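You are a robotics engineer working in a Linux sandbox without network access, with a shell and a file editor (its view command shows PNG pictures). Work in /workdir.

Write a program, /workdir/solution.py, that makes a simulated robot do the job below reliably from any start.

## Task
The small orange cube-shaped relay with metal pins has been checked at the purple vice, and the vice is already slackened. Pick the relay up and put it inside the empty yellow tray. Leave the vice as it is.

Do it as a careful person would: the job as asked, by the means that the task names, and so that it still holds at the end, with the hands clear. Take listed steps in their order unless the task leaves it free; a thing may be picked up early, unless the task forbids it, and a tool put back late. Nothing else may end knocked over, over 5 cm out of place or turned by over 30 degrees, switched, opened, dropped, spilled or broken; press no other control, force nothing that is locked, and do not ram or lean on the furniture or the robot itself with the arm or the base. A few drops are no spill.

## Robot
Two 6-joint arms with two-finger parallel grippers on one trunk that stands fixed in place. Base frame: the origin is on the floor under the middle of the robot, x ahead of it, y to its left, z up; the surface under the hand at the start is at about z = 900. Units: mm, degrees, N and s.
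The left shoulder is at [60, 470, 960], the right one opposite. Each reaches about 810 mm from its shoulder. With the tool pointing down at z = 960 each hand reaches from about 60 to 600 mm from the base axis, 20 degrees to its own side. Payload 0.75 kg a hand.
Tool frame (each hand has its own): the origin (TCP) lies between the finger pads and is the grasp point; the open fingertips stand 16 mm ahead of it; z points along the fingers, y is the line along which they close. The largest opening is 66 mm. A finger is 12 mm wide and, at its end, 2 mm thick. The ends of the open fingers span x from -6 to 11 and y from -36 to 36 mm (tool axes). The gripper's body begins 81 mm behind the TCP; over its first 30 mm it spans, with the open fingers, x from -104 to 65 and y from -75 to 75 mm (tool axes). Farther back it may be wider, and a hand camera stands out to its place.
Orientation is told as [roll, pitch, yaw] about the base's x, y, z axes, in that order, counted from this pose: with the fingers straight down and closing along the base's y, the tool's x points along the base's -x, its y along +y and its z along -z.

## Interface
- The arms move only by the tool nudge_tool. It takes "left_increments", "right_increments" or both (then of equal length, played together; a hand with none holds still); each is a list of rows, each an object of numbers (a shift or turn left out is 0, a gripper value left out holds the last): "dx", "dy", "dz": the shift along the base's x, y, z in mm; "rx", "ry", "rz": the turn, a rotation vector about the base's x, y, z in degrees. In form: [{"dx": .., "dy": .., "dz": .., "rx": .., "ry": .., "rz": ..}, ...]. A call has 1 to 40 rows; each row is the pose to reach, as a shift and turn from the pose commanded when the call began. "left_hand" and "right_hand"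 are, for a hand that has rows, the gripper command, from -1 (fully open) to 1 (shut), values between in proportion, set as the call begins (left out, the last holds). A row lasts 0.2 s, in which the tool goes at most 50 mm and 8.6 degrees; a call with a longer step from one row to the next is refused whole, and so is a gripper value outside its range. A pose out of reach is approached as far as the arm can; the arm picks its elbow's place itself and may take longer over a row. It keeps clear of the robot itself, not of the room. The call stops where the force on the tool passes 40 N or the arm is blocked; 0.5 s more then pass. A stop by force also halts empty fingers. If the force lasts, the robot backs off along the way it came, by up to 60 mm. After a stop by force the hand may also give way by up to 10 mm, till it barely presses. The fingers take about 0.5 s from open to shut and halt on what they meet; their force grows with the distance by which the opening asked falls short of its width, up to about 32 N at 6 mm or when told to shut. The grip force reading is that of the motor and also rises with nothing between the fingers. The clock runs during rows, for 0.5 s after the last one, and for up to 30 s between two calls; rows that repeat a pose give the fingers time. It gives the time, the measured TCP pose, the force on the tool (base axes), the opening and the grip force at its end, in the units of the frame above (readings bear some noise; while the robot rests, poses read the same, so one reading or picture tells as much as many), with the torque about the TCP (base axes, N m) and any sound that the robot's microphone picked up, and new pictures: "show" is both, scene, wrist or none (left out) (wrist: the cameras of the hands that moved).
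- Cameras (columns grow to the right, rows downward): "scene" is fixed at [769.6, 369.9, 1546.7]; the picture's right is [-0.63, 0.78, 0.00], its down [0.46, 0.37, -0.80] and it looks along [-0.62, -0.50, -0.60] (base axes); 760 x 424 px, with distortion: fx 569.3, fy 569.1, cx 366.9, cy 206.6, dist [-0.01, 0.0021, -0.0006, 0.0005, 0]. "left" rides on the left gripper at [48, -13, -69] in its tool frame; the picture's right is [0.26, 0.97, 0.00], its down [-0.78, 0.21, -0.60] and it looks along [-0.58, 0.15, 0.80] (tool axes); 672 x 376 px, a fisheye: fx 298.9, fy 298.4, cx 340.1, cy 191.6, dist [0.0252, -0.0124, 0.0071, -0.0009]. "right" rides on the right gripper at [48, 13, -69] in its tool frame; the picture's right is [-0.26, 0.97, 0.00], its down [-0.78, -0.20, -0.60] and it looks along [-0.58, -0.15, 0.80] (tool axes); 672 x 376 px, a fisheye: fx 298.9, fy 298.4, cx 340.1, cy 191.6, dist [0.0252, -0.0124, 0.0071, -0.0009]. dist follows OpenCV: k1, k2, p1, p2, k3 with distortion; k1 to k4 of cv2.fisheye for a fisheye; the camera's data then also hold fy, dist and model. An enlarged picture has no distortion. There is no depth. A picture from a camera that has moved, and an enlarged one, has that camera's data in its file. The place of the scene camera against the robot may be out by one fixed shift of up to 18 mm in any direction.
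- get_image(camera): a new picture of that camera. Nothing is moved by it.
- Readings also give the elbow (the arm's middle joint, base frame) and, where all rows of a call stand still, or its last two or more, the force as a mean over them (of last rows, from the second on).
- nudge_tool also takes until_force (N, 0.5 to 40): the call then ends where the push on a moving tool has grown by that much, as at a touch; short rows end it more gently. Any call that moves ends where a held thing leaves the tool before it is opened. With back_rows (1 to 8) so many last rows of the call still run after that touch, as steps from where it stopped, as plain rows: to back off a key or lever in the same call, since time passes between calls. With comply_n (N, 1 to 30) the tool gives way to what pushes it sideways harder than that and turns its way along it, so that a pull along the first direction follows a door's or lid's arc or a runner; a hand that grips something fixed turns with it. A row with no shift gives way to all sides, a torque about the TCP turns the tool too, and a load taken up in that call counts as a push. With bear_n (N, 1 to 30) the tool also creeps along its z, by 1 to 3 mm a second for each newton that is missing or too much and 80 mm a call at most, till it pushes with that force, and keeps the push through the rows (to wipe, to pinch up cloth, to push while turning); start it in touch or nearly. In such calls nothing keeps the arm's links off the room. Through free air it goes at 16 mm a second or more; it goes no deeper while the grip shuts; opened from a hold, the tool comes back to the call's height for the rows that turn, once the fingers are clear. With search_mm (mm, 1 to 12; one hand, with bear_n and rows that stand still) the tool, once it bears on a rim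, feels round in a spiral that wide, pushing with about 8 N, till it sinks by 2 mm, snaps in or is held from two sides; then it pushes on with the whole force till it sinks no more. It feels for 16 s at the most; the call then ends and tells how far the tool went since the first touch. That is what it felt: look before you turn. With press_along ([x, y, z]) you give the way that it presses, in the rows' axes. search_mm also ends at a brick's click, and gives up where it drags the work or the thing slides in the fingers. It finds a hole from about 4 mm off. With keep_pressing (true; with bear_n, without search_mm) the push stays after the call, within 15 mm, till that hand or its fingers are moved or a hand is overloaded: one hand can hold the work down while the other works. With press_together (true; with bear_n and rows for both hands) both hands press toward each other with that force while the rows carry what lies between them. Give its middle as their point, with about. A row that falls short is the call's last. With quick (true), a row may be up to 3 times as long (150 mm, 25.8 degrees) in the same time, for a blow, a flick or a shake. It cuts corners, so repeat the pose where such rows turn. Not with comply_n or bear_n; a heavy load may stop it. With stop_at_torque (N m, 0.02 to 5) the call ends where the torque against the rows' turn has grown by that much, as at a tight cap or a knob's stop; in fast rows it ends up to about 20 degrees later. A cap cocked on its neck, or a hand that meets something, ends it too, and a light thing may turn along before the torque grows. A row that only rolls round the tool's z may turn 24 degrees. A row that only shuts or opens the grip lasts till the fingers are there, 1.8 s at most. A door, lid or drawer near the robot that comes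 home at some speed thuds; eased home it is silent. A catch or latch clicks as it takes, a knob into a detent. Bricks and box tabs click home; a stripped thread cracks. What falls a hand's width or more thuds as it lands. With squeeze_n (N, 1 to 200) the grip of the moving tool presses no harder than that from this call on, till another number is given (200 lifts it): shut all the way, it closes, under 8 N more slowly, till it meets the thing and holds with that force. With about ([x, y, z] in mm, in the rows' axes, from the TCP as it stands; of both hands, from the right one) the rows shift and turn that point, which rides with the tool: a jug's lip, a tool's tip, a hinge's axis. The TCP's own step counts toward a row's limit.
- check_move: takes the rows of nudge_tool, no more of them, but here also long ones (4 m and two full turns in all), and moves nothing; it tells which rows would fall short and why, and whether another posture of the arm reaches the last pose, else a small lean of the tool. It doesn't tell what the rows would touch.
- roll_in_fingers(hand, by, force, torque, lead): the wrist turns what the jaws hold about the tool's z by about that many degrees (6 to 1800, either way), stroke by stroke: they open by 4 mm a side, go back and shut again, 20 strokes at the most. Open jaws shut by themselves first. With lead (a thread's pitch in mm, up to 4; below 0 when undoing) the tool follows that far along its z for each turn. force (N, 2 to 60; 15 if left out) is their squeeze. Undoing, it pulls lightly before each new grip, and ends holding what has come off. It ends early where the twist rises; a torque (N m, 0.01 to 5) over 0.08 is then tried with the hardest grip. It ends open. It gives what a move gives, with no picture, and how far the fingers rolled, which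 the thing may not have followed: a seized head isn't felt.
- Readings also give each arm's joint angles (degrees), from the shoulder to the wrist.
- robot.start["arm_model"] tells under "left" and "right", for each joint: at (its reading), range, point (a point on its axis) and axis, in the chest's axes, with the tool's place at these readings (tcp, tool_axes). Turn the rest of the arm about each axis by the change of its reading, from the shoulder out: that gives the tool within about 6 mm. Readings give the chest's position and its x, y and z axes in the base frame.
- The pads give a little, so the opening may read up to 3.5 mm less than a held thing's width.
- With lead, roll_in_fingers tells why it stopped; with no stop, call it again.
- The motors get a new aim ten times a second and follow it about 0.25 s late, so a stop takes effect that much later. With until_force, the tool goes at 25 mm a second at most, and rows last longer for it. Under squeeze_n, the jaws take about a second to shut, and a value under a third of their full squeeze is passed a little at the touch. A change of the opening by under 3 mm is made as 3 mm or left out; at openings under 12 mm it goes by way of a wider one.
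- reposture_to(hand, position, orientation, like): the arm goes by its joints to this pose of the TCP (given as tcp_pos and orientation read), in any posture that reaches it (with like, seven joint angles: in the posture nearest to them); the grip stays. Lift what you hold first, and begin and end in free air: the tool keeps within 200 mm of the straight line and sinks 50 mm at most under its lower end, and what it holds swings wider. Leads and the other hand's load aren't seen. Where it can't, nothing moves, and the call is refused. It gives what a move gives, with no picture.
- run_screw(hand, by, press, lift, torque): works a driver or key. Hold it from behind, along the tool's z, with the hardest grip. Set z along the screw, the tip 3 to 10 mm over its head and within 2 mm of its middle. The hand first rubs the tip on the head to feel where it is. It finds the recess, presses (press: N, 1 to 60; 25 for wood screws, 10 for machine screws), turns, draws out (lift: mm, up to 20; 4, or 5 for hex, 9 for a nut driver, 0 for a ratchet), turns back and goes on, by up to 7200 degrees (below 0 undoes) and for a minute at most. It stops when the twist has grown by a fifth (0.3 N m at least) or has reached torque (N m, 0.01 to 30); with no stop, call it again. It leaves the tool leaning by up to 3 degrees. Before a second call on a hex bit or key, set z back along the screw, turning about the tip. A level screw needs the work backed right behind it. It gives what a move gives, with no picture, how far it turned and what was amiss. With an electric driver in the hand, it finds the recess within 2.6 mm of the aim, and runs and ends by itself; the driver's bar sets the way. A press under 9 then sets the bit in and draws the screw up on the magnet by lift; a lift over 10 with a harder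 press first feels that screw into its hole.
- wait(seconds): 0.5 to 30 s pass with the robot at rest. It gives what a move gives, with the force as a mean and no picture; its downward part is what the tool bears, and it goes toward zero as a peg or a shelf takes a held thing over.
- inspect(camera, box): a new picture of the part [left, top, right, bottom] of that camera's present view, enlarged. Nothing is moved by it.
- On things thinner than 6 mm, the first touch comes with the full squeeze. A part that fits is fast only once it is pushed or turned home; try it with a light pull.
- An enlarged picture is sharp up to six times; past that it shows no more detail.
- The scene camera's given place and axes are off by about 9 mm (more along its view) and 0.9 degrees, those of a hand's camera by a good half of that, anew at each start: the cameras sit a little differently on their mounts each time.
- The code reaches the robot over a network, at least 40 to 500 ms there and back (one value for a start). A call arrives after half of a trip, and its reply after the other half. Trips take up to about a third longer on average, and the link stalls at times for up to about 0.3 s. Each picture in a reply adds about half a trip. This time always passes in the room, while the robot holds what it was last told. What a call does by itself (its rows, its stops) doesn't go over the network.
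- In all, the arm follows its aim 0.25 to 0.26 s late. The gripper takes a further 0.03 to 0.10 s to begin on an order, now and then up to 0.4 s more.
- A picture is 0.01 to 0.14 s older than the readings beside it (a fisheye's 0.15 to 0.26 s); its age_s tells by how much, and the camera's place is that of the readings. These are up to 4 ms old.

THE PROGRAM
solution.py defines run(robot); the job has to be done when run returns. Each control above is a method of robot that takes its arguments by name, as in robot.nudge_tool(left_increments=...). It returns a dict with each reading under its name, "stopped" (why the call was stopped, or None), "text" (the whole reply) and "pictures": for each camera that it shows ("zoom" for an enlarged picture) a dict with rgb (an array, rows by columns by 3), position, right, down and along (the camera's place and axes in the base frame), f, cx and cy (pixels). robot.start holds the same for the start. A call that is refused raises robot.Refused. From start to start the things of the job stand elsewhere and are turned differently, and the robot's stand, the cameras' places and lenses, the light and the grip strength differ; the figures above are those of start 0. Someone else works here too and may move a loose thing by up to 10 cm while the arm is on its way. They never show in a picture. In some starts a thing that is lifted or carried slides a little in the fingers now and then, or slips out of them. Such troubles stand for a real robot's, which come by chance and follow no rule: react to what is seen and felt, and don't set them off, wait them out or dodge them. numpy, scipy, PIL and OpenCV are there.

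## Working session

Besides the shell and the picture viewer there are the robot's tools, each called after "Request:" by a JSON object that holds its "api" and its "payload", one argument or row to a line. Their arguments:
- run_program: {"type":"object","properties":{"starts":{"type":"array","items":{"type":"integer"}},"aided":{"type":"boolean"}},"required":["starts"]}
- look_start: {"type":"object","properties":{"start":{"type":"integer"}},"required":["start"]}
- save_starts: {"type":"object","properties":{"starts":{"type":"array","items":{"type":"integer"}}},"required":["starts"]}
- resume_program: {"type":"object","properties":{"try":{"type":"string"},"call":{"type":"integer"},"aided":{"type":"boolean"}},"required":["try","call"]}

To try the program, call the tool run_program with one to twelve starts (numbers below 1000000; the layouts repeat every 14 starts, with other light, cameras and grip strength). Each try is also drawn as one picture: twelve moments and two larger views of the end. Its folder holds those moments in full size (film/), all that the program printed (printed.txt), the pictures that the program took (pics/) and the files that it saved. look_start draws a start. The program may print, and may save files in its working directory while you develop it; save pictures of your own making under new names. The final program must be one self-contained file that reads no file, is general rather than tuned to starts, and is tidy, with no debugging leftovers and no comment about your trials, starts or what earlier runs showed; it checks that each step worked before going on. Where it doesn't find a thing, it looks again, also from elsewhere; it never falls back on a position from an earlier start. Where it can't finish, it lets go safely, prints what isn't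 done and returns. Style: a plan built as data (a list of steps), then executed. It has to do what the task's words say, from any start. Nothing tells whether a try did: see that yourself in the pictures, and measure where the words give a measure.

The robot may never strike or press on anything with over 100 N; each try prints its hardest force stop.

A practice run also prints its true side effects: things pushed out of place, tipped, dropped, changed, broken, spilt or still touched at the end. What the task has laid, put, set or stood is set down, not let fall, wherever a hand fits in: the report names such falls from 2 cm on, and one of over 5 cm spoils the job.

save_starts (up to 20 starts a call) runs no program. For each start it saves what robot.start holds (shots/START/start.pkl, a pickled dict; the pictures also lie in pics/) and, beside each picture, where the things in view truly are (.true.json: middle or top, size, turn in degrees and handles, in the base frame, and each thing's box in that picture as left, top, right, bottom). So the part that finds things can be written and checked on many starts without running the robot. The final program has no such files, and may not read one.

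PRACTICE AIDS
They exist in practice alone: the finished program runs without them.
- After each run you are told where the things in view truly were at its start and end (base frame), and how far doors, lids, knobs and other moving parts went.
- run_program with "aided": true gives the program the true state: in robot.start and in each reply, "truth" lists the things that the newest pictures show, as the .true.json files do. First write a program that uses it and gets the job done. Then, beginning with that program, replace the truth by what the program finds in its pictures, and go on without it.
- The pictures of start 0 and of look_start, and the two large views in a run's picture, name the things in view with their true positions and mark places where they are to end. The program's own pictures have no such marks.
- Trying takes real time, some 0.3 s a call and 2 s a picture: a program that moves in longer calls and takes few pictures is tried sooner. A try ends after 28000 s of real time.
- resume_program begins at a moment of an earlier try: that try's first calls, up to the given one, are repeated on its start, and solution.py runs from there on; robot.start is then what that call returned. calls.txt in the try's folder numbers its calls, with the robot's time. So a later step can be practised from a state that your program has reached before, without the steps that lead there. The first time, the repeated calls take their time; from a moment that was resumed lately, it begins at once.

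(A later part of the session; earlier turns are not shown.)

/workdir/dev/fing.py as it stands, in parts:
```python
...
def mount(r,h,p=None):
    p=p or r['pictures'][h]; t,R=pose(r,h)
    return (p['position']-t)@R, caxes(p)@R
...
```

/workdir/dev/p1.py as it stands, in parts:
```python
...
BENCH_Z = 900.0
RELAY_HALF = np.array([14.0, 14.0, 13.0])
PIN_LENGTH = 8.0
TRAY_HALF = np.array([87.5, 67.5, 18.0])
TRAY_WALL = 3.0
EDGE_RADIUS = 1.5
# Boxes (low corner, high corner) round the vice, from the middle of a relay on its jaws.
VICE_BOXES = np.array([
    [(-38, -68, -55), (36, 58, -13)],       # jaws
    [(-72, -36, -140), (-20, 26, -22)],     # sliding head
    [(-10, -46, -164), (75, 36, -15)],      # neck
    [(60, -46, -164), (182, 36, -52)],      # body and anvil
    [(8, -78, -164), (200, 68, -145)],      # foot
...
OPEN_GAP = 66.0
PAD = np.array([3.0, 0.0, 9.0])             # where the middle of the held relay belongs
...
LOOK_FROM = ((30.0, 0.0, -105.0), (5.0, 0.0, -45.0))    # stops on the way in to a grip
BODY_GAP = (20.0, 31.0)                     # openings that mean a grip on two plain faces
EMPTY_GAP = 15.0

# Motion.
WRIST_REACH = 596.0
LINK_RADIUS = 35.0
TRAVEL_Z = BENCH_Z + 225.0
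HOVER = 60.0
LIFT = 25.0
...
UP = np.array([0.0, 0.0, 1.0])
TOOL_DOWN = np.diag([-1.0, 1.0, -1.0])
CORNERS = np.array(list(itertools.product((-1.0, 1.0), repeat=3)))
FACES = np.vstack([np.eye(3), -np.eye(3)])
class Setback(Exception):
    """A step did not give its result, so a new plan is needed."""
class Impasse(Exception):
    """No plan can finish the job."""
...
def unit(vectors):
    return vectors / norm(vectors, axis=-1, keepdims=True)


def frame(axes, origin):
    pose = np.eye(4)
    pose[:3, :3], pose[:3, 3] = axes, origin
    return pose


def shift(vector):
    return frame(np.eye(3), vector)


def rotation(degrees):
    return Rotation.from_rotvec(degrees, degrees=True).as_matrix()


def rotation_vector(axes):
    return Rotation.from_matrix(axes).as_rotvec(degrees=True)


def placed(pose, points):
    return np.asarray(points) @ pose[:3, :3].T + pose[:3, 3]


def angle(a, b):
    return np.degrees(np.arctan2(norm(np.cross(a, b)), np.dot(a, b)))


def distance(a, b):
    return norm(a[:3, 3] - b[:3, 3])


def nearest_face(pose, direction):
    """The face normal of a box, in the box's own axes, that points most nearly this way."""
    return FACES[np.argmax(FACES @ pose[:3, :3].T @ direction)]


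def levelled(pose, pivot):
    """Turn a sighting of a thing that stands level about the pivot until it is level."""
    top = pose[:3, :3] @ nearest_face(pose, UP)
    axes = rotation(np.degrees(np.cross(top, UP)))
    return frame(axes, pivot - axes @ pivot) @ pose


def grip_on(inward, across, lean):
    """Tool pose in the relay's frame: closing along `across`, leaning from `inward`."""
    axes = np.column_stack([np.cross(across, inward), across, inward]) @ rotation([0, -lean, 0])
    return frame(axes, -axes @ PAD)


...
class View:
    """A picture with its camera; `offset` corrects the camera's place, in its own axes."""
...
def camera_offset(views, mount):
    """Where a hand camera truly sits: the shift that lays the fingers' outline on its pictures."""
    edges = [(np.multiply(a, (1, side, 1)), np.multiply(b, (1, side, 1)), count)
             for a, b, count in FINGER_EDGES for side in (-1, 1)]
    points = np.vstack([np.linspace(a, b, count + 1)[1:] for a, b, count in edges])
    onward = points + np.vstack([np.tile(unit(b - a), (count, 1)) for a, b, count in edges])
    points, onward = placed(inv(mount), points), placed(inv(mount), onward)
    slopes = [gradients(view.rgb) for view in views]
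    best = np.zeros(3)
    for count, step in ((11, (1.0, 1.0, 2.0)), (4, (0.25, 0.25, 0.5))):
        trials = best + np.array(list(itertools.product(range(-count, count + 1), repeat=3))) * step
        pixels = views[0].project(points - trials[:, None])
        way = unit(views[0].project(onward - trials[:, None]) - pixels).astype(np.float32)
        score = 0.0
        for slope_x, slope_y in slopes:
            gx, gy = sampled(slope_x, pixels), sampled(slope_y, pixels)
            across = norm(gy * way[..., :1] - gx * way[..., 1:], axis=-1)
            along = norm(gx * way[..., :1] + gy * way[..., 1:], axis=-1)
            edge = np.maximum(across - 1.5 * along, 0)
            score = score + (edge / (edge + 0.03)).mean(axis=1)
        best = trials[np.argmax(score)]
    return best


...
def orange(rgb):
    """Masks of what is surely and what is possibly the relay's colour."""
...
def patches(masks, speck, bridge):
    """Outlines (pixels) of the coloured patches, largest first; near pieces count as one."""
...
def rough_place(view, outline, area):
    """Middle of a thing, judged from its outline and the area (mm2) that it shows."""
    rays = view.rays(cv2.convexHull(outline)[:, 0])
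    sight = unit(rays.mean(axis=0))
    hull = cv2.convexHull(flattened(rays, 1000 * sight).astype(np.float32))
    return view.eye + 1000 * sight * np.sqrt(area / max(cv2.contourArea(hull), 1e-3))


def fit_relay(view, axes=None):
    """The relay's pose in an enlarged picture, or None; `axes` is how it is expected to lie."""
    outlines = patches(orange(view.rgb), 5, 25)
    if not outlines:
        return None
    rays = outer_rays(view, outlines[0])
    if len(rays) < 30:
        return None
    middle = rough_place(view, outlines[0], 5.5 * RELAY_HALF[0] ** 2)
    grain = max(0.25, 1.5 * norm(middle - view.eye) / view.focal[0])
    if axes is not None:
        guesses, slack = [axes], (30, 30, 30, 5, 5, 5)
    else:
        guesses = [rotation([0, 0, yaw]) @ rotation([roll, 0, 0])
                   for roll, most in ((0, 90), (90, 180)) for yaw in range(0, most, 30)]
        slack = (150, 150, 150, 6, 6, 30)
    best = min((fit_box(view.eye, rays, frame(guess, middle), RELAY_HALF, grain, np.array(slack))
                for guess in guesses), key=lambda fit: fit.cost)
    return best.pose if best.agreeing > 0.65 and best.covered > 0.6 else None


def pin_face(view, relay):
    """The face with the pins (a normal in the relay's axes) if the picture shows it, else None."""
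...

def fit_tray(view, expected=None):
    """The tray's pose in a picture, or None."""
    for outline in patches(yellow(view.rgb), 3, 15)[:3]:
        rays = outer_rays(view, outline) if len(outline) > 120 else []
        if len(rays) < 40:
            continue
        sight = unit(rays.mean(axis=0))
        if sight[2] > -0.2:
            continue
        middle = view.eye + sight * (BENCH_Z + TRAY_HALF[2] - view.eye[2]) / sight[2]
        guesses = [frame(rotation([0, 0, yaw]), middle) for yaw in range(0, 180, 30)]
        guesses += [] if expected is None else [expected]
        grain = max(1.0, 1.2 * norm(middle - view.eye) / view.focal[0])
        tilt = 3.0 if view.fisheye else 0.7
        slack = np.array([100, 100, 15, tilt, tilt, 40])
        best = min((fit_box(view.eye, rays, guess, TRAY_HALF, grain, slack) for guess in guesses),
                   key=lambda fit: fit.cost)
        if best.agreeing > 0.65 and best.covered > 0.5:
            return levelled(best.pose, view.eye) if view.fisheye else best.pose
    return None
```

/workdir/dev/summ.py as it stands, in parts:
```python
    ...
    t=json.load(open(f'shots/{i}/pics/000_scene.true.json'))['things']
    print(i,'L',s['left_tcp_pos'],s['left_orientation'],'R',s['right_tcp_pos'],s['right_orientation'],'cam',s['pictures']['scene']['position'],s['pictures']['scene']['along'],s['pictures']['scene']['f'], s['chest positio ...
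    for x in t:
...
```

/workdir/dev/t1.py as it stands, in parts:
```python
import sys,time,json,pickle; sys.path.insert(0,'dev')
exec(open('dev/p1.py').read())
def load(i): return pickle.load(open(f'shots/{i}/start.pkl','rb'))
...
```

```bash
cd /workdir; python3 - <<'E'
s=open('dev/p1.py').read()
s=s.replace('''def fit_tray(view, expected=None):
    """The tray's pose in a picture, or None."""''','''def fit_tray(view):
    """The tray's pose in a picture, or None."""''')
s=s.replace("        guesses += [] if expected is None else [expected]\n","")
s=s.replace("            return levelled(best.pose, view.eye) if view.fisheye else best.pose\n","            return best.pose\n")
open('dev/p1.py','w').write(s)
E
cat > dev/p2.py <<'E'


# ----------------------------------------------------- reach and clearance

def hand_shape(gap):
    """Points on the hand (tool frame) and the room that each of them should be given."""
    fingers = [(x, side * (gap / 2 + 2 + 0.41 * back), 16 - back, 3 + 0.2 * back)
               for back in np.linspace(7, 87, 9) for side in (-1, 1)
               for x in (max(-2 - 0.35 * back, -28), min(8 + 0.2 * back, 28))]
    body = [(x, y, z, 20) for z in (-81, -120, -170)
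            for x in np.linspace(-104, 65, 7) for y in np.linspace(-75, 75, 7)
            if z == -81 or x in (-104, 65) or abs(y) == 75]
    camera = [(48, y, -69, 18) for y in (-13, 13)]
    shape = np.array(fingers + body + camera)
    return shape[:, :3], shape[:, 3]


OPEN_HAND = hand_shape(OPEN_GAP)
NARROW_HAND = hand_shape(RELEASE_GAP)


def relay_shape(pins):
    """Corner points of the relay in its own frame, with the pins' ends where they are known."""
    body = CORNERS * RELAY_HALF
    return body if pins is None else np.vstack([body, CORNERS * 0.6 * RELAY_HALF * (1 - abs(pins))
                                                + pins * (RELAY_HALF + PIN_LENGTH)])


class Arm:
    """One arm: its latest readings, its camera and what it can reach."""

    def __init__(self, name, start):
        model = start["arm_model"][name]
        joints = np.array(model["point"])
        self.name = name
        self.shoulder = joints[1] + start["chest position"]
        self.upper = norm(joints[3] - joints[1])
        self.fore = norm(joints[5] - joints[3])
        self.hand = norm(model["tcp"] - joints[5])
        self.rest = frame(TOOL_DOWN, self.shoulder * (1, 0.94, 1) + (190, 0, 220))
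        self.read(start)
        self.finger_views = [View(start["pictures"][name])]
        self.mount = inv(self.pose) @ self.finger_views[0].stated

    def read(self, reply):
        turn = Rotation.from_euler("xyz", reply[f"{self.name}_orientation"], degrees=True)
        self.pose = frame(turn.as_matrix() @ TOOL_DOWN, reply[f"{self.name}_tcp_pos"])
        self.gap = reply[f"{self.name}_finger_gap"]

    def heading(self, point):
        return np.degrees(np.arctan2(point[1] - self.shoulder[1], point[0] - self.shoulder[0]))

    def wrist(self, pose):
        return pose[:3, 3] - self.hand * pose[:3, 2]

    def elbow(self, wrist):
        span = norm(wrist - self.shoulder)
        way = (wrist - self.shoulder) / span
        along = (span ** 2 + self.upper ** 2 - self.fore ** 2) / (2 * span)
        rise = np.sqrt(max(self.upper ** 2 - along ** 2, 0))
        return self.shoulder + along * way + rise * unit(UP - way[2] * way)

    def can_take(self, pose, reach=WRIST_REACH):
        """Whether the pose is in reach, with the wrist clear of its stops and of its dead point."""
        wrist = self.wrist(pose)
        if not 230 < norm(wrist - self.shoulder) <= reach or abs(self.heading(wrist)) > 110:
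            return False
        forearm = wrist - self.elbow(wrist)
        hinge = np.cross(forearm, pose[:3, 2])
        return (20 < angle(forearm, pose[:3, 2]) < 122 and angle(hinge, pose[:3, 1]) < 135
                and angle(hinge, np.cross(UP, wrist - self.shoulder)) < 115)

    def drawn_in(self, pose, reach=WRIST_REACH - 1):
        """The pose, moved level toward the shoulder as far as it takes to be in reach."""
        line = self.wrist(pose) - self.shoulder
        excess = norm(line[:2]) - np.sqrt(max(reach ** 2 - line[2] ** 2, 0))
        return shift(-max(excess, 0) * unit(line * (1, 1, 0))) @ pose

    def between(self, start, goal, shares):
        """Poses on the way from start to goal; the hand turns without winding up the wrist."""
        ends = []
        for pose in (start, goal):
            heading = self.heading(self.wrist(pose))
            turn = rotation_vector(rotation([0, 0, -heading]) @ pose[:3, :3] @ TOOL_DOWN)
            ends.append(np.concatenate([pose[:3, 3], [heading], turn]))
        blends = [ends[0] + share * (ends[1] - ends[0]) for share in shares]
        return [self.drawn_in(frame(rotation([0, 0, blend[3]]) @ rotation(blend[4:]) @ TOOL_DOWN,
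                                    blend[:3]), FULL_REACH) for blend in blends]


class Room:
    """What the arms have to keep clear of; `care` scales the margins that they keep."""

    def __init__(self):
        self.vice = None
        self.tray = None
        self.care = 1.0

    def gaps(self, points):
        boxes = VICE_BOXES + self.vice
        beyond = np.maximum(boxes[:, 0] - points[:, None], points[:, None] - boxes[:, 1])
        gaps = np.minimum(norm(np.maximum(beyond, 0), axis=-1).min(axis=1), points[:, 2] - BENCH_Z)
        if self.tray is None:
            return gaps
        x, y, z = placed(inv(self.tray), points).T
        outside = np.maximum(abs(x) - TRAY_HALF[0], abs(y) - TRAY_HALF[1])
        beside = np.maximum(abs(outside + TRAY_WALL / 2) - TRAY_WALL / 2, 0)
        return np.minimum(gaps, np.hypot(beside, np.maximum(z - TRAY_HALF[2], 0)))

    def spare(self, arm, pose, shape):
        """The least room that is left beyond the margins, for the hand and the arm's links."""
        wrist = arm.wrist(pose)
        elbow = arm.elbow(wrist)
        links = np.vstack([np.linspace(arm.shoulder, elbow, 9)[3:], np.linspace(elbow, wrist, 11)])
        points, margins = shape
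        gaps = self.gaps(np.vstack([placed(pose, points), links]))
        margins = np.concatenate([self.care * margins, np.full(len(links), LINK_RADIUS + self.care * 15)])
        return (gaps - margins).min()

    def allows(self, arm, poses, shape, reach=WRIST_REACH):
        return (all(arm.can_take(pose, reach) for pose in poses)
                and all(self.spare(arm, pose, shape) >= 0 for pose in poses))

    def route(self, arm, start, goal, shape):
        """Waypoints to the goal, straight or by way of the travel height; None if all are blocked."""
        def raised(pose):
            return arm.drawn_in(shift(UP * max(TRAVEL_Z - pose[2, 3], 0)) @ pose)

        def clear(a, b):
            shares = np.linspace(0, 1, 3 + int(distance(a, b) / 25))[1:]
            return all(self.spare(arm, pose, shape) >= least for pose in arm.between(a, b, shares))

        least = min(0, self.spare(arm, start, shape) - 1, self.spare(arm, goal, shape) - 1)
        options = [[goal], [raised(goal), goal], [raised(start), goal], [raised(start), raised(goal), goal]]
        for stops in options[0 if distance(start, goal) < 300 else 3:]:
            if all(clear(a, b) for a, b in zip([start] + stops, stops)):
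                return stops
        return None


# ----------------------------------------------------------------- choices

def laden_hand(grip):
    """The hand's shape together with the relay that it holds."""
    corners = placed(inv(grip), CORNERS * (RELAY_HALF + PIN_LENGTH / 2))
    return np.vstack([NARROW_HAND[0], corners]), np.concatenate([NARROW_HAND[1], np.full(8, 12.0)])


def lookout(room, arm, spot):
    """A pose at travel height from which the hand's camera sees the spot past the fingers."""
    heading = rotation([0, 0, arm.heading(spot)])
    for lean in range(10, 70, 5):
        axes = heading @ rotation([0, -lean, 0]) @ TOOL_DOWN
        sight = axes @ rotation([0, -12, 0]) @ UP
        eye = axes @ arm.mount[:3, 3]
        pose = frame(axes, spot - eye + sight * (TRAVEL_Z + eye[2] - spot[2]) / sight[2])
        if room.allows(arm, [pose], OPEN_HAND):
            return pose
    return None


def grips_from_above(room, arm, relay, pins, leans):
    """Grips on two plain faces that this arm can come in to and lift from, best first."""
    inward = nearest_face(relay, -UP)
    sides = [face for face in FACES if face @ inward == 0 and (pins is None or face @ pins == 0)]
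    for across in sorted(sides, key=lambda face: -(relay[:3, :3] @ face)[1]):
        for lean in leans:
            grip = grip_on(inward, across, lean)
            pose = relay @ grip
            stops = [pose, shift(UP * LIFT) @ pose] + [pose @ shift(back) for back in LOOK_FROM]
            if room.allows(arm, stops, OPEN_HAND):
                yield grip


def tray_spots(tray):
    """Points on the tray's floor well clear of its walls, the middle first."""
    spots = sorted(itertools.product((0, -20, 20, -38, 38), (0, -18, 18)), key=norm)
    return placed(tray, [(x, y, TRAY_WALL - TRAY_HALF[2]) for x, y in spots])


def landing(room, arm, grip, pins, spots, most_tilt):
    """A tool pose that sets the held relay down on one of the spots as flat as may be, or None."""
    def axes_for(lean, heading=0):
        return rotation([0, 0, heading]) @ rotation([0, -lean, 0]) @ TOOL_DOWN

    def tilt(lean):
        relay = frame(axes_for(lean), np.zeros(3)) @ held
        return angle(relay[:3, :3] @ nearest_face(relay, UP), UP)

    held = inv(grip)
    corners = placed(held, relay_shape(pins))
    leans = [lean for lean in sorted(np.arange(0, 36, 2.5), key=tilt) if tilt(lean) <= most_tilt]
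    for lean, spot, swing in itertools.product(leans, spots, (0, -20, 20, -40, 40)):
        axes = axes_for(lean, arm.heading(spot) + swing)
        middle, lowest = axes @ held[:3, 3], (corners @ axes.T)[:, 2].min()
        pose = frame(axes, spot - (middle[0], middle[1], lowest))
        if room.allows(arm, [shift(UP * rise) @ pose for rise in (HOVER, HOVER / 2, 0)], NARROW_HAND):
            return pose
    return None


def grips_from_other_hand(grip, pins):
    """Grips on the two faces beside the holding fingers, from the side that these leave free."""
    closing = FACES[np.argmax(FACES @ grip[:3, 1])]
    for outward in sorted(FACES, key=lambda face: -face @ grip[:3, 2]):
        across = np.cross(outward, closing)
        if across.any() and angle(outward, grip[:3, 2]) < 70 and (pins is None or across @ pins == 0):
            for lean, sign in itertools.product((15, 25, 5), (1, -1)):
                yield grip_on(-outward, sign * across, lean)


def meeting(room, giver, taker, grip, taken):
    """The giver's pose, over the bench if may be, at which the taker can get the grip `taken`."""
    def basis(first, toward):
        second = unit(toward - first * (toward @ first))
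        return np.column_stack([first, second, np.cross(first, second)])

    in_relay = basis(unit(grip[:3, 2] - taken[:3, 2]), grip[:3, 0])
    across = unit((taker.shoulder - giver.shoulder) * (0, 1, 0))
    ahead = np.arange(max(room.vice[0] + 80, 400), 330, -35)
    for x, roll, y in itertools.product(ahead, np.radians((45, 60, 30)), (0, -40, 40)):
        axes = basis(across, np.array([np.sin(roll), 0, -np.cos(roll)])) @ in_relay.T
        relay = frame(axes, (x, y, TRAVEL_Z + 20))
        stops = [(arm, [relay @ hold] + [relay @ hold @ shift(back) for back in LOOK_FROM])
                 for arm, hold in ((giver, grip), (taker, taken))]
        if all(room.allows(arm, poses, OPEN_HAND, WRIST_REACH - 15) for arm, poses in stops):
            return relay @ grip
    return None


# --------------------------------------------------------------- the robot

class Job:
    """The robot, what is known of the things, and the steps that a plan is made of."""

    def __init__(self, robot):
        self.robot = robot
        self.arms = [Arm(name, robot.start) for name in ("left", "right")]
        self.room = Room()
        self.offsets = {name: np.zeros(3) for name in ("scene", "left", "right")}
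        self.scene_checked = False
        self.relay = None           # pose, None while it is lost
        self.last_seen = None       # where it last was
        self.pins = None            # its face with the pins, None while unknown
        self.holder = None          # the arm that holds it
        self.grip = None            # that arm's tool pose in the relay's frame

    def other(self, arm):
        return self.arms[arm is self.arms[0]]

    # Moving.

    def play(self, arm, poses, **options):
        """Send the arm through the poses; tells why it stopped early, if it did."""
        origin = arm.pose
        for first in range(0, len(poses), 40):
            batch = poses[first:first + 40]
            rows = [dict(zip(("dx", "dy", "dz", "rx", "ry", "rz"),
                             map(float, (*(pose[:3, 3] - origin[:3, 3]),
                                         *rotation_vector(pose[:3, :3] @ origin[:3, :3].T)))))
                    for pose in batch]
            reply = self.robot.nudge_tool(**{f"{arm.name}_increments": rows}, **options)
            self.take_in(reply)
            if reply["stopped"]:
                return reply["stopped"]
            origin = batch[-1]
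        return None

    def take_in(self, reply):
        for arm in self.arms:
            arm.read(reply)
        if self.holder:
            self.relay = self.holder.pose @ inv(self.grip)
            self.last_seen = self.relay[:3, 3]
            if self.holder.gap < EMPTY_GAP:
                self.holder = self.relay = None
                raise Setback("the relay slipped out of the fingers")

    def move(self, arm, goal, pace=25.0):
        """Go straight to the goal, easing in and out; `pace` is the mean step of a row."""
        way = [arm.pose] + arm.between(arm.pose, goal, np.linspace(0, 1, 7)[1:])
        widest = max(max(distance(a, b) / pace, norm(rotation_vector(b[:3, :3] @ a[:3, :3].T)) / 4.5)
                     for a, b in zip(way, way[1:]))
        shares = np.linspace(0, 1, 3 + int(6 * widest))[1:]
        stopped = self.play(arm, arm.between(arm.pose, goal, [*(shares ** 2 * (3 - 2 * shares)), 1]))
        if stopped:
            raise Setback(f"the {arm.name} arm was stopped: {stopped}")
        if distance(arm.pose, goal) > 30:
            raise Setback(f"the {arm.name} arm fell short")

    def travel(self, arm, goal):
        shape = laden_hand(self.grip) if arm is self.holder else OPEN_HAND
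        stops = self.room.route(arm, arm.pose, goal, shape)
        if stops is None:
            raise Setback(f"the {arm.name} arm has no clear way")
        for stop in stops:
            if stop is goal or distance(stop, arm.pose) > 10:
                self.move(arm, stop)

    def set_gap(self, arm, gap):
        self.play(arm, [arm.pose] * 4, **{f"{arm.name}_hand": float(1 - 2 * gap / OPEN_GAP)})

    # Looking.

    def picture(self, camera):
        picture = self.robot.get_image(camera=camera)["pictures"][camera]
        for arm in self.arms:
            if arm.name == camera and arm.gap > OPEN_GAP - 1 and len(arm.finger_views) < 3:
                arm.finger_views.append(View(picture))
                self.offsets[camera] = camera_offset(arm.finger_views, arm.mount)
        return self.view_of(camera, picture)

    def view_of(self, camera, picture):
        view = View(picture, self.offsets[camera])
        for arm in self.arms:
            if arm.name == camera:
                arm.pose = view.stated @ inv(arm.mount)
        return view

    def enlarged(self, camera, view, outline):
        low, high = outline.min(axis=0), outline.max(axis=0)
        size = np.array(view.rgb.shape[1::-1])
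        half = max(0.8 * (high - low).max(), size[0] / 12 if view.fisheye else size[1] / 12)
        box = np.clip([(low + high) / 2 - half, (low + high) / 2 + half], 0, size)
        reply = self.robot.inspect(camera=camera, box=[int(edge) for edge in box.ravel()])
        return self.view_of(camera, reply["pictures"]["zoom"])

    def sight_relay(self, camera, view, expected=None):
        """The relay's pose and its pins' face as this camera sees them, or (None, None).

        With an expected pose, only a relay near it and turned alike is accepted.
        """
        def place(outline):
            return rough_place(view, outline, 5.5 * RELAY_HALF[0] ** 2)

        def plausible(point, doubt):
            if expected is not None:
                return norm(point - expected[:3, 3]) < 70 + doubt
            near = self.room.vice is None or norm(point - self.room.vice) < 650 + doubt
            return near and -40 - doubt < point[2] - BENCH_Z < VICE_TOP + 70 + doubt

        outlines = [outline for outline in patches(orange(view.rgb), 2, 9)
                    if plausible(place(outline), 0.3 * norm(place(outline) - view.eye))]
        if self.last_seen is not None:
            outlines.sort(key=lambda outline: norm(place(outline) - self.last_seen))
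        for outline in outlines[:4]:
            zoom = self.enlarged(camera, view, outline)
            relay = fit_relay(zoom, None if expected is None else expected[:3, :3])
            if relay is not None and plausible(relay[:3, 3], 0):
                return relay, pin_face(zoom, relay)
        return None, None

    def discover_relay(self, camera, view):
        self.relay, self.pins = self.sight_relay(camera, view)
        if self.relay is not None:
            self.last_seen = self.relay[:3, 3]
        return self.relay is not None

    def discover_tray(self, camera, view):
        tray = fit_tray(view)
        if tray is None:
            return False
        pivots = [arm.pose[:3, 3] for arm in self.arms if arm.name == camera]
        self.room.tray = levelled(tray, pivots[0] if pivots else tray[:3, 3])
        return True

    def search(self, discover, first_spot):
        """Look with the scene camera, then again with the arms aside, then with the hands' cameras."""
        if discover("scene", self.picture("scene")):
            return True
        for arm in self.arms:
            if arm is not self.holder:
                self.park(arm)
        if discover("scene", self.picture("scene")):
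            return True
        spots = [np.array([x, y, BENCH_Z]) for x in (330, 520) for y in range(-600, 751, 150)]
        if first_spot is not None:
            spots = sorted([np.append(first_spot[:2], BENCH_Z)] + spots,
                           key=lambda spot: norm(spot - first_spot))
        for spot in spots:
            arm = min(self.arms, key=lambda arm: norm(spot - arm.shoulder))
            pose = lookout(self.room, arm, spot)
            if pose is not None:
                self.park(self.other(arm))
                self.travel(arm, pose)
                if discover(arm.name, self.picture(arm.name)):
                    return True
        return False

    def survey(self):
        """Make sure that the places of the relay, the vice and the tray are known."""
        if self.relay is None and not self.search(self.discover_relay, self.last_seen):
            raise Impasse("the relay is nowhere to be seen")
        if self.room.vice is None:
            self.room.vice = np.append(self.relay[:2, 3], BENCH_Z + VICE_TOP + RELAY_HALF[2])
            self.relay[2, 3] = self.room.vice[2]
            self.first_sight = self.relay.copy()
        if self.room.tray is None and not self.search(self.discover_tray, self.last_seen):
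            raise Impasse("the tray is nowhere to be seen")

    def follow_relay(self, arm):
        """Renew the relay's pose from this hand's camera."""
        view = self.picture(arm.name)
        relay, pins = self.sight_relay(arm.name, view, self.relay)
        if relay is None and self.holder:
            raise Setback(f"the {arm.name} camera cannot make out the relay")
        if relay is None:
            self.discover_relay(arm.name, view)
            raise Setback("the relay is not where it was")
        self.relay, self.last_seen = relay, relay[:3, 3]
        self.pins = self.pins if pins is None else pins

    def check_hold(self):
        """Renew how the relay sits in the fingers; gives the picture."""
        view = self.picture(self.holder.name)
        relay, pins = self.sight_relay(self.holder.name, view, self.holder.pose @ inv(self.grip))
        if relay is not None:
            self.relay, self.grip = relay, inv(relay) @ self.holder.pose
            self.pins = self.pins if pins is None else pins
        return view

    # Steps.

    def park(self, arm):
        if distance(arm.pose, arm.rest) > 80:
            self.travel(arm, arm.rest)

    def close_in(self, arm, grip):
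        """Bring the open fingers round the relay, correcting by sight at each stop."""
        if arm.gap < OPEN_GAP - 1:
            self.set_gap(arm, OPEN_GAP)
        self.travel(arm, self.relay @ grip @ shift(LOOK_FROM[0]))
        self.follow_relay(arm)
        for back, allowed in ((LOOK_FROM[1], (4, 4, 12)), (np.zeros(3), (3, 3, 3))):
            for attempt in range(6):
                goal = self.relay @ grip @ shift(back)
                if self.pins is not None and abs(self.pins @ grip[:3, 1]) > 0.5:
                    raise Setback("the pins are in the fingers' way")
                if not arm.can_take(goal, FULL_REACH):
                    raise Setback("this grip is out of reach")
                self.move(arm, goal, pace=12)
                self.follow_relay(arm)
                error = inv(self.relay @ grip @ shift(back)) @ arm.pose
                miss = placed(error, PAD) - PAD
                if norm(miss) > 25:
                    raise Setback("the relay has moved")
                if (abs(miss) < np.add(allowed, 0.5 * attempt)).all() \
                        and norm(rotation_vector(error[:3, :3])) < 5 + attempt:
                    break
            else:
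                raise Setback("the hand did not settle at the relay")

    def take_hold(self, arm):
        grip = inv(self.relay) @ arm.pose
        self.set_gap(arm, 0)
        if not BODY_GAP[0] < arm.gap < BODY_GAP[1]:
            if arm.gap >= BODY_GAP[1] and self.pins is None:
                self.pins = FACES[np.argmax(FACES @ grip[:3, 1])]
            raise Setback(f"the fingers shut to {arm.gap:.0f} mm, which is no grip on the relay's body")
        self.holder, self.grip = arm, grip

    def lift(self, arm):
        self.move(arm, arm.drawn_in(shift(UP * (LIFT + 15)) @ arm.pose, FULL_REACH), pace=8)
        self.check_hold()

    def present(self, arm, pose):
        self.travel(arm, pose)
        self.check_hold()

    def give_way(self, arm):
        """Open the fingers and draw them back along their own line."""
        self.set_gap(arm, OPEN_GAP)
        self.move(arm, arm.drawn_in(arm.pose @ shift((0, 0, -80))), pace=15)

    def tray_landing(self, arm):
        pose = landing(self.room, arm, self.grip, self.pins, tray_spots(self.room.tray), 25)
        if pose is None:
            raise Setback(f"the tray is out of the {arm.name} arm's reach")
        return pose

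    def look_at_tray(self, arm):
        pose = lookout(self.room, arm, self.room.tray[:3, 3])
        self.travel(arm, pose)
        if not self.discover_tray(arm.name, self.check_hold()):
            self.room.tray = None
            raise Setback("the tray is not where it was")

    def hover(self, arm):
        self.travel(arm, shift(UP * HOVER) @ self.tray_landing(arm))
        self.discover_tray(arm.name, self.check_hold())
        self.picture("scene")

    def set_down(self, arm):
        pose = self.tray_landing(arm)
        self.move(arm, shift(UP * 20) @ pose, pace=10)
        print("floor at", pose[2, 3], "now", arm.pose[2, 3])
        print(self.play(arm, [arm.pose] * 10, bear_n=3, press_along=[0, 0, -1]), arm.pose[:3, 3] - pose[:3, 3])

    def release(self, arm):
        self.holder = None
        self.set_gap(arm, RELEASE_GAP)
        self.move(arm, arm.drawn_in(shift(UP * HOVER) @ arm.pose), pace=10)

    def confirm(self, arm):
        self.travel(arm, lookout(self.room, arm, self.room.tray[:3, 3]))
        view = self.picture(arm.name)
        tray = fit_tray(view)
        self.discover_relay(arm.name, view)
        print("in tray frame", placed(inv(tray), self.relay[:3, 3]))


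# ---------------------------------------------------------------- the plan

Step = namedtuple("Step", "title action arguments")


def delivery(job, arm, grip, most_tilt, pass_on):
    """Steps that bring the relay, held by `grip`, into the tray; None if there are none."""
    room, spots = job.room, tray_spots(job.room.tray)

    def placing(arm):
        return [Step("look at the tray", job.look_at_tray, (arm,)),
                Step("bring the relay over the tray", job.hover, (arm,)),
                Step("set the relay down", job.set_down, (arm,)),
                Step("let go", job.release, (arm,)),
                Step("see that the relay lies in the tray", job.confirm, (arm,)),
                Step("clear the hand away", job.park, (arm,))]

    if not pass_on:
        return None if landing(room, arm, grip, job.pins, spots, most_tilt) is None else placing(arm)
    taker = job.other(arm)
    for taken in grips_from_other_hand(grip, job.pins):
        if landing(room, taker, taken, job.pins, spots, most_tilt) is None:
            continue
        pose = meeting(room, arm, taker, grip, taken)
        if pose is not None:
            return [Step("hold the relay out to the other hand", job.present, (arm, pose)),
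                    Step("close in with the other hand", job.close_in, (taker, taken)),
                    Step("take the relay over", job.take_hold, (taker,)),
                    Step("let go with the first hand", job.give_way, (arm,)),
                    Step("clear the first hand away", job.park, (arm,))] + placing(taker)
    return None


def make_plan(job):
    """The steps from the present state to the end: one hand if it can do it all, else two."""
    for (job.room.care, most_tilt), pass_on in itertools.product(((1.0, 6), (0.5, 25)), (False, True)):
        if job.holder:
            starts = [(job.holder, job.grip)]
        else:
            leans = (35, 40, 45, 50, 55, 60, 30) if pass_on else (30, 35, 20, 10, 0, 40, 50)
            arms = sorted(job.arms, key=lambda arm: norm(job.relay[:3, 3] - arm.shoulder))
            starts = ((arm, grip) for arm in arms
                      for grip in grips_from_above(job.room, arm, job.relay, job.pins, leans))
        for arm, grip in starts:
            rest = delivery(job, arm, grip, most_tilt, pass_on)
            if rest is None:
                continue
            picking = [Step("close in on the relay", job.close_in, (arm, grip)),
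                       Step("grip the relay", job.take_hold, (arm,)),
                       Step("lift the relay", job.lift, (arm,))]
            aside = [Step("move the free hand aside", job.park, (job.other(arm),))]
            return aside + ([] if job.holder else picking) + rest
    raise Impasse("the arms cannot reach both the relay and the tray")


def run(robot):
    job = Job(robot)
    for _ in range(3):
        try:
            job.survey()
            for step in make_plan(job):
                print(step.title)
                step.action(*step.arguments)
            print("Done: the relay lies in the yellow tray.")
            return
        except Setback as setback:
            print(f"Setback: {setback}")
            for arm in job.arms:
                if arm is not job.holder and distance(arm.pose, arm.rest) > 80:
                    job.give_way(arm)
E
python3 - <<'E'
s=open('/workdir/dev/p1.py').read()
s=s.replace("EMPTY_GAP = 15.0\n","EMPTY_GAP = 15.0\nRELEASE_GAP = 46.0\n")
s=s.replace("WRIST_REACH = 596.0\n","WRIST_REACH = 592.0                         # shoulder to wrist, as planned\nFULL_REACH = 602.0                          # the same, at the most\n")
s=s.replace("EDGE_RADIUS = 1.5\n","EDGE_RADIUS = 1.5\nVICE_TOP = 151.0                            # height of the jaws over the bench\n")
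open('/workdir/main.py','w').write(s+open('/workdir/dev/p2.py').read())
E
cat > dev/t2.py <<'E'
import sys,time,json,pickle
exec(open('main.py').read())
def load(i): return pickle.load(open(f'shots/{i}/start.pkl','rb'))
def truth(i,c,name):
    for t in json.load(open(f'shots/{i}/pics/000_{c}.true.json'))['things']:
        if t['name']==name: return t
class R: pass
def lean(g,relay): return round(angle(relay[:3,:3]@g[:3,2],-UP))
def mkjob(i):
    r=R(); r.start=load(i); job=Job(r)
    c=np.array(truth(i,'scene','relay')['centre'])+[4,0,0]; t=truth(i,'scene','yellow parts tray')
    job.relay=shift(c); job.room.vice=c; job.room.tray=frame(rotation([0,0,t['yaw']+90]),t['centre']); job.pins=np.array([-1.,0,0])
    return job
if __name__=='__main__':
  for i in range(14):
    job=mkjob(i); t0=time.time(); plan=make_plan(job); dt=time.time()-t0
    arm,grip=plan[1].arguments; out=[i,'%.1fs'%dt,job.room.care,arm.name,'lean',lean(grip,job.relay),'span',round(norm(arm.wrist(job.relay@grip)-arm.shoulder))]
    if len(plan)>11:
        pose=plan[4].arguments[1]; arm,grip=plan[5].arguments; out+=['MEET',pose[:3,3].round(),pose[:3,2].round(2)]
    L=landing(job.room,arm,grip,job.pins,tray_spots(job.room.tray),25); lo=lookout(job.room,arm,job.room.tray[:3,3])
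    out+=['land',arm.name,round(angle(L[:3,2],-UP)),placed(inv(job.room.tray),(L@inv(grip))[:3,3]).round(),'span',round(norm(arm.wrist(L)-arm.shoulder)),'look',lo[:3,3].round(),round(angle(lo[:3,2],-UP)),'route',len(job.room.route(arm,lo,shift(UP*HOVER)@L,laden_hand(grip)) or [])]
    print(*out)
E
python3 dev/t2.py
```

```text
0 0.0s 1.0 left lean 30 span 394 land left 30 [ 0.  0. -2.] span 525 look [ 360.   50. 1125.] 20 route 1
1 0.0s 1.0 left lean 30 span 414 land left 30 [ 0. -0. -2.] span 504 look [ 336.   32. 1125.] 15 route 1
2 0.0s 1.0 left lean 30 span 394 land left 30 [-0.  0. -2.] span 568 look [ 322.   11. 1125.] 25 route 1
3 0.1s 1.0 left lean 35 span 477 MEET [ 511.    7. 1150.] [ 0.36 -0.88 -0.3 ] land right 18 [38. -0.  7.] span 572 look [ 456. -119. 1125.] 25 route 1
4 0.0s 1.0 left lean 45 span 580 MEET [ 562.    7. 1150.] [ 0.32 -0.92 -0.24] land right 15 [0. 0. 7.] span 551 look [ 535. -294. 1125.] 15 route 1
5 0.0s 1.0 left lean 30 span 397 land left 30 [ 0.  0. -2.] span 362 look [ 434.  369. 1125.] 10 route 1
6 0.2s 1.0 left lean 35 span 482 MEET [ 395.    7. 1150.] [ 0.36 -0.88 -0.3 ] land right 15 [0. 0. 7.] span 431 look [ 330. -176. 1125.] 10 route 1
7 0.1s 1.0 left lean 35 span 536 MEET [ 561.    7. 1150.] [ 0.36 -0.88 -0.3 ] land right 15 [-38.  18.   7.] span 571 look [ 491. -156. 1125.] 20 route 1
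8 0.1s 1.0 left lean 35 span 486 MEET [ 461.    7. 1150.] [ 0.36 -0.88 -0.3 ] land right 15 [0. 0. 7.] span 515 look [ 418. -136. 1125.] 10 route 1
9 0.0s 1.0 left lean 30 span 411 land left 30 [ 0.  0. -2.] span 385 look [ 467.  412. 1125.] 10 route 1
10 0.2s 1.0 left lean 35 span 431 MEET [ 411.    7. 1150.] [ 0.36 -0.88 -0.3 ] land right 15 [-0.  0.  7.] span 485 look [ 400. -165. 1125.] 10 route 1
11 0.1s 1.0 left lean 35 span 431 MEET [ 411.    7. 1150.] [ 0.36 -0.88 -0.3 ] land right 15 [0. 0. 7.] span 496 look [ 423. -174. 1125.] 10 route 1
12 0.0s 1.0 left lean 35 span 536 MEET [ 561.    7. 1150.] [ 0.36 -0.88 -0.3 ] land right 15 [20. -0.  7.] span 571 look [ 519. -215. 1125.] 20 route 1
13 0.1s 1.0 left lean 35 span 504 MEET [ 411.    7. 1150.] [ 0.36 -0.88 -0.3 ] land right 15 [0. 0. 7.] span 412 look [ 382. -269. 1125.] 10 route 1
```

```bash
cd /workdir; cat > dev/wrap.py <<'E'


# ---- development wrapper
import pickle as _pk, time as _tm
_run = run
_LOG = []
class _Spy:
    def __init__(self, robot): self._r = robot; self.start = robot.start; self.Refused = robot.Refused
    def __getattr__(self, name):
        fn = getattr(self._r, name)
        def call(**kw):
            r = fn(**kw)
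            _LOG.append((name, kw, r))
            if name == 'nudge_tool':
                h = 'left' if 'left_increments' in kw else 'right'
                ex = {k: v for k, v in kw.items() if 'incr' not in k}
                print(f"    t={r['time']} {h[0]} n={len(kw[h+'_increments'])} {r[h+'_tcp_pos']} {r[h+'_orientation']} F={np.round(r[h+'_force']).astype(int).tolist()} gap={r['left_finger_gap']},{r['right_finger_gap']} {ex or ''} {r['stopped'] or ''} {[ (k,v) for k,v in r.items() if 'sound' in k or 'hear' in k] or ''}")
            return r
        return call
_fits = []
_fb = fit_box
def fit_box(*a):
    f = _fb(*a); _fits.append(f); return f
def _desc(T):
    if T is None: return None
    return f"{T[:3,3].round(1).tolist()} rot {rotation_vector(T[:3,:3]).round(1).tolist()}"
def _wrapfit(fn, label):
    def g(view, *a, **k):
        _fits.clear(); T = fn(view, *a, **k)
        b = min(_fits, key=lambda f: f.cost) if _fits else None
        print(f"      {label}[{len(_LOG)}]", _desc(T), b and f"cost {b.cost:.1f} agree {b.agreeing:.2f} cov {b.covered:.2f}")
        _LOG.append((label, (a, k, dict(view.__dict__, rgb=None)), T))
        return T
    return g
fit_relay = _wrapfit(fit_relay, 'relay'); fit_tray = _wrapfit(fit_tray, 'tray')
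_co = camera_offset
def camera_offset(*a):
    o = _co(*a); print('      offset', o); return o
_th = Job.take_hold
def _take_hold(self, arm, *a):
    _th(self, arm, *a); print('      pad in relay', placed(self.grip, PAD).round(1), 'pins', self.pins)
Job.take_hold = _take_hold
_ch = Job.check_hold
def _check_hold(self, *a):
    v = _ch(self, *a); print('      pad in relay', placed(self.grip, PAD).round(1), 'z', self.grip[:3,2].round(2)); return v
Job.check_hold = _check_hold
def run(robot):
    try: _run(_Spy(robot))
    finally: _pk.dump(_LOG, open('log.pkl', 'wb'))
E
cat main.py dev/wrap.py > solution.py
```

```text
(no output)
```

Request:
{"api": "run_program", "payload": {
  "starts": [2,12]
}}

```text
start 2: the program ran to its end; ended at 52 s after 38 calls; force stops 0; side effects: none; picture: runs/006_start2/film.png
truly, at the start (base frame, mm): relay middle [282.0, 230.0, 1064.0], turned -90.0 degrees; yellow parts tray middle [366.0, -98.0, 918.0], turned -9.0 degrees; vice jaw middle [311.0, 225.0, 977.0], slid to 12.0 (shut 0.0, open 80.0); vice screw bar middle [200.0, 225.0, 952.0], turned to 720.0 degrees (shut 0.0, open 200.0); long screw middle [345.0, 357.0, 903.0], turned -32.0 degrees; bent steel pipe middle [345.0, 399.0, 909.0], turned -90.0 degrees; plastic plug middle [428.0, 349.0, 903.0], turned -90.0 degrees; wide tape roll middle [401.0, 493.0, 946.0], turned -90.0 degrees; small pulley middle [595.0, 290.0, 910.0], turned -90.0 degrees; rubber pad middle [524.0, 426.0, 908.0], turned -72.0 degrees; cracked cart bracket middle [630.0, -299.0, 919.0], turned -82.0 degrees
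truly, at the end (base frame, mm): relay middle [371.0, -76.0, 917.0], turned -148.0 degrees; yellow parts tray middle [367.0, -96.0, 918.0], turned -9.0 degrees; bent steel pipe middle [345.0, 399.0, 909.0], turned -90.0 degrees; vice jaw middle [311.0, 225.0, 977.0], slid to 12.0 (shut 0.0, open 80.0); long screw middle [345.0, 357.0, 903.0], turned -32.0 degrees; vice screw bar middle [200.0, 225.0, 952.0], turned to 720.0 degrees (shut 0.0, open 200.0); cracked cart bracket middle [630.0, -299.0, 919.0], turned -82.0 degrees
truly, parts that move: vice jaw slides from 0 (shut) to 80 (open) mm: 12 at the start, 12 to 12 on the way, 12 at the end; vice screw bar turns from 0 (shut) to 200 (open) degrees: 720 at the start, 720 to 720 on the way, 720 at the end
91.4, 239.0, 1078.5] [3.6, -34.1, -1.1] F=[-2, -2, 6] gap=66.1,66.1   
      relay[20] [294.3, 239.2, 1063.3] rot [2.9, -4.6, 0.4] cost 14.4 agree 0.84 cov 0.88
    t=16.8 l n=3 [291.3, 238.9, 1070.6] [3.7, -34.0, -1.7] F=[1, -4, 8] gap=66.1,66.1   
      relay[24] [294.5, 238.8, 1063.1] rot [2.7, -4.4, 0.3] cost 14.3 agree 0.87 cov 0.96
grip the relay
    t=19.5 l n=4 [291.5, 239.2, 1070.2] [3.8, -34.1, -1.7] F=[1, -2, 5] gap=27.0,66.1 {'left_hand': 1.0}  
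      pad in relay [-0.8  0.7 -2.5] pins [-1. -0. -0.]
lift the relay
    t=21.9 l n=8 [291.4, 239.9, 1104.3] [4.5, -34.0, -2.0] F=[-2, 7, -10] gap=27.0,66.1   
      relay[29] [295.9, 240.1, 1098.0] rot [3.9, 0.6, 0.5] cost 6.1 agree 1.00 cov 0.88
      pad in relay [-1.9  0.2 -3.3] z [ 0.57 -0.   -0.82]
look at the tray
    t=26.7 l n=16 [332.3, 28.2, 1126.0] [-0.7, -24.7, -59.3] F=[-12, 19, -15] gap=27.0,66.1   
      relay[33] None cost 39.5 agree 0.62 cov 0.46
      pad in relay [-1.9  0.2 -3.3] z [ 0.57 -0.   -0.82]
      tray[34] [370.8, -82.1, 905.3] rot [2.2, -0.7, 79.0] cost 5.4 agree 0.98 cov 0.75
bring the relay over the tray
    t=30.6 l n=10 [374.7, -64.0, 973.9] [-0.4, -21.8, -59.5] F=[-16, 27, -6] gap=27.0,66.1   
      relay[38] None cost 45.6 agree 0.59 cov 0.46
      pad in relay [-1.9  0.2 -3.3] z [ 0.57 -0.   -0.82]
      tray[39] None cost 4.5 agree 0.97 cov 0.46
set the relay down
    t=34.5 l n=6 [377.1, -69.9, 942.5] [0.3, -23.2, -59.5] F=[-7, 13, 0] gap=27.0,66.1   
floor at 917.0569070800565 now 942.5
    t=37.3 l n=10 [378.1, -71.7, 920.7] [0.5, -24.0, -59.6] F=[8, -14, 12] gap=27.0,66.1 {'bear_n': 3, 'press_along': [0, 0, -1]}  
None [ 2.02602648 -4.74007446  3.64309292]
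let go
    t=39.0 l n=4 [377.3, -72.1, 918.9] [0.6, -24.0, -59.8] F=[7, -13, 12] gap=46.0,66.1 {'left_hand': -0.39393939393939403}  
    t=41.6 l n=9 [375.9, -69.1, 959.9] [0.7, -22.0, -59.8] F=[-11, 18, -8] gap=46.0,66.1   
see that the relay lies in the tray
    t=44.5 l n=10 [328.7, 16.7, 1120.6] [-0.3, -24.1, -60.5] F=[4, -9, 0] gap=46.0,66.1   
      tray[47] [372.4, -79.8, 906.0] rot [2.5, -0.1, 78.8] cost 4.3 agree 1.00 cov 0.79
      relay[49] [379.0, -64.5, 905.0] rot [93.0, 24.1, 24.0] cost 4.9 agree 0.98 cov 1.00
in tray frame [16.27928164 -3.57450166 -1.30484463]
clear the hand away
    t=50.4 l n=20 [250.4, 446.5, 1199.0] [0.4, -1.5, 0.1] F=[4, -1, -3] gap=46.0,66.1   
    t=51.8 l n=3 [249.4, 442.8, 1183.1] [0.2, -0.4, 0.1] F=[9, 0, 13] gap=46.0,66.1   
Done: the relay lies in the yellow tray.

start 12: the program ran to its end; ended at 102 s after 56 calls; force stops 0; side effects: relay is still touched; picture: runs/006_start12/film.png
truly, at the start (base frame, mm): relay middle [482.0, 130.0, 1064.0], turned -90.0 degrees; yellow parts tray middle [592.0, -157.0, 918.0], turned 130.0 degrees; drill bit middle [506.0, 730.0, 902.0], turned 6.0 degrees; drill bit middle [504.0, 736.0, 902.0], turned 6.0 degrees; drill bit middle [503.0, 743.0, 902.0], turned 6.0 degrees; drill bit middle [502.0, 750.0, 902.0], turned 6.0 degrees; drill bit middle [501.0, 756.0, 902.0], turned 6.0 degrees; drill bit middle [500.0, 763.0, 902.0], turned 6.0 degrees; drill bit middle [498.0, 769.0, 902.0], turned 6.0 degrees; vice screw bar middle [400.0, 125.0, 952.0], turned to 720.0 degrees (shut 0.0, open 200.0); thread die middle [544.0, 615.0, 904.0], turned -90.0 degrees; plastic offcut middle [560.0, 731.0, 902.0], turned -122.0 degrees; tap wrench middle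 [587.0, 612.0, 919.0], turned -60.0 degrees; vice jaw middle [511.0, 125.0, 977.0], slid to 12.0 (shut 0.0, open 80.0); hex nut middle [611.0, 748.0, 909.0], turned 17.0 degrees; shallow tin middle [620.0, 756.0, 915.0], turned -90.0 degrees
truly, at the end (base frame, mm): relay middle [561.0, 11.0, 1137.0], turned -170.0 degrees; yellow parts tray middle [592.0, -157.0, 918.0], turned 130.0 degrees; vice jaw middle [511.0, 125.0, 977.0], slid to 12.0 (shut 0.0, open 80.0); vice screw bar middle [400.0, 125.0, 952.0], turned to 720.0 degrees (shut 0.0, open 200.0); long screw middle [545.0, 257.0, 903.0], turned -32.0 degrees; plastic plug middle [628.0, 249.0, 903.0], turned -90.0 degrees; steel pin middle [629.0, 283.0, 905.0], turned 7.0 degrees; bent steel pipe middle [545.0, 299.0, 909.0], turned -90.0 degrees; centre punch middle [798.0, -150.0, 906.0], turned -10.0 degrees; small pulley middle [795.0, 190.0, 910.0], turned -90.0 degrees; nail middle [791.0, 237.0, 902.0], turned 74.0 degrees; ball bearing middle [860.0, 178.0, 906.0], turned -90.0 degrees; burred long bolt middle [830.0, -210.0, 906.0], turned 5.0 degrees; rubber pad middle [724.0, 326.0, 908.0], turned -72.0 degrees; wide tape roll middle [601.0, 393.0, 946.0], turned -90.0 degrees; plastic pipe stub middle [826.0, 278.0, 910.0], turned -106.0 degrees
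truly, parts that move: vice screw bar turns from 0 (shut) to 200 (open) degrees: 720 at the start, 720 to 720 on the way, 720 at the end; vice jaw slides from 0 (shut) to 80 (open) mm: 12 at the start, 12 to 12 on the way, 12 at the end
14, -10, -4] gap=26.9,65.9   
    t=52.1 r n=3 [488.3, -96.3, 1158.5] [69.1, -39.1, -8.0] F=[-11, -4, -2] gap=26.9,65.9   
      offset [-1.75  2.5  -0.5 ]
      relay[41] None cost 70.5 agree 0.47 cov 0.21
Setback: the right camera cannot make out the relay
    t=55.9 r n=4 [488.6, -96.2, 1159.0] [69.2, -39.1, -8.1] F=[-10, -4, -2] gap=26.9,65.9 {'right_hand': -1.0}  
    t=58.4 r n=8 [469.3, -164.8, 1170.4] [68.6, -38.0, -7.9] F=[14, 7, 2] gap=26.9,65.9   
move the free hand aside
    t=63.3 r n=19 [246.1, -444.1, 1191.6] [0.9, 0.0, 1.4] F=[3, 2, -4] gap=26.9,65.9   
    t=64.8 r n=3 [248.7, -442.1, 1184.2] [0.2, 0.0, 0.4] F=[9, -1, 13] gap=26.9,65.9   
hold the relay out to the other hand
    t=66.4 l n=3 [550.2, 4.0, 1145.6] [61.8, -50.7, -135.8] F=[10, -5, 5] gap=26.9,65.9   
      relay[49] [552.5, -0.2, 1141.7] rot [4.9, -49.8, -85.9] cost 5.7 agree 0.96 cov 0.67
      pad in relay [ 1.  -0.4 -2.3] z [ 0.59  0.01 -0.81]
close in with the other hand
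    t=72.7 r n=19 [486.1, -99.6, 1151.3] [68.0, -39.8, -8.9] F=[-13, -8, -1] gap=26.9,65.9   
    t=74.3 r n=3 [490.5, -97.1, 1156.3] [67.7, -40.5, -8.0] F=[-16, -7, -6] gap=26.9,65.9   
      offset [-1.75  2.5  -0.5 ]
      relay[54] None cost 54.6 agree 0.53 cov 0.33
Setback: the right camera cannot make out the relay
    t=78.2 r n=4 [491.1, -97.0, 1157.1] [67.8, -40.5, -8.0] F=[-12, -5, -5] gap=26.9,65.9 {'right_hand': -1.0}  
    t=80.7 r n=8 [469.3, -163.8, 1169.2] [67.0, -39.3, -7.6] F=[16, 9, 4] gap=26.9,65.9   
move the free hand aside
    t=85.5 r n=19 [246.4, -444.0, 1191.0] [1.1, 0.4, 1.6] F=[1, 3, -9] gap=26.9,65.9   
    t=87.1 r n=3 [249.7, -443.0, 1184.3] [0.1, -0.7, 0.4] F=[10, 1, 14] gap=26.9,65.9   
hold the relay out to the other hand
    t=88.6 l n=3 [551.8, 4.2, 1138.1] [61.1, -51.3, -134.7] F=[19, -12, 5] gap=26.9,65.9   
      relay[62] [554.2, 0.2, 1134.4] rot [4.5, -49.2, -85.4] cost 7.2 agree 0.93 cov 0.67
      pad in relay [ 1.  -0.4 -2.3] z [ 0.59  0.01 -0.81]
close in with the other hand
    t=94.8 r n=19 [489.0, -99.9, 1144.8] [67.5, -39.0, -8.0] F=[-15, -9, -4] gap=26.9,65.9   
    t=96.4 r n=3 [492.4, -97.2, 1150.6] [67.8, -39.7, -7.7] F=[-17, -8, -8] gap=26.9,65.9   
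      relay[67] None cost 52.9 agree 0.59 cov 0.25
Setback: the right camera cannot make out the relay
    t=99.5 r n=4 [493.0, -97.0, 1151.2] [67.9, -39.8, -7.7] F=[-13, -6, -4] gap=26.9,65.9 {'right_hand': -1.0}  
    t=102.1 r n=8 [471.9, -163.9, 1163.8] [67.2, -38.7, -7.3] F=[17, 9, 3] gap=26.9,65.9
```

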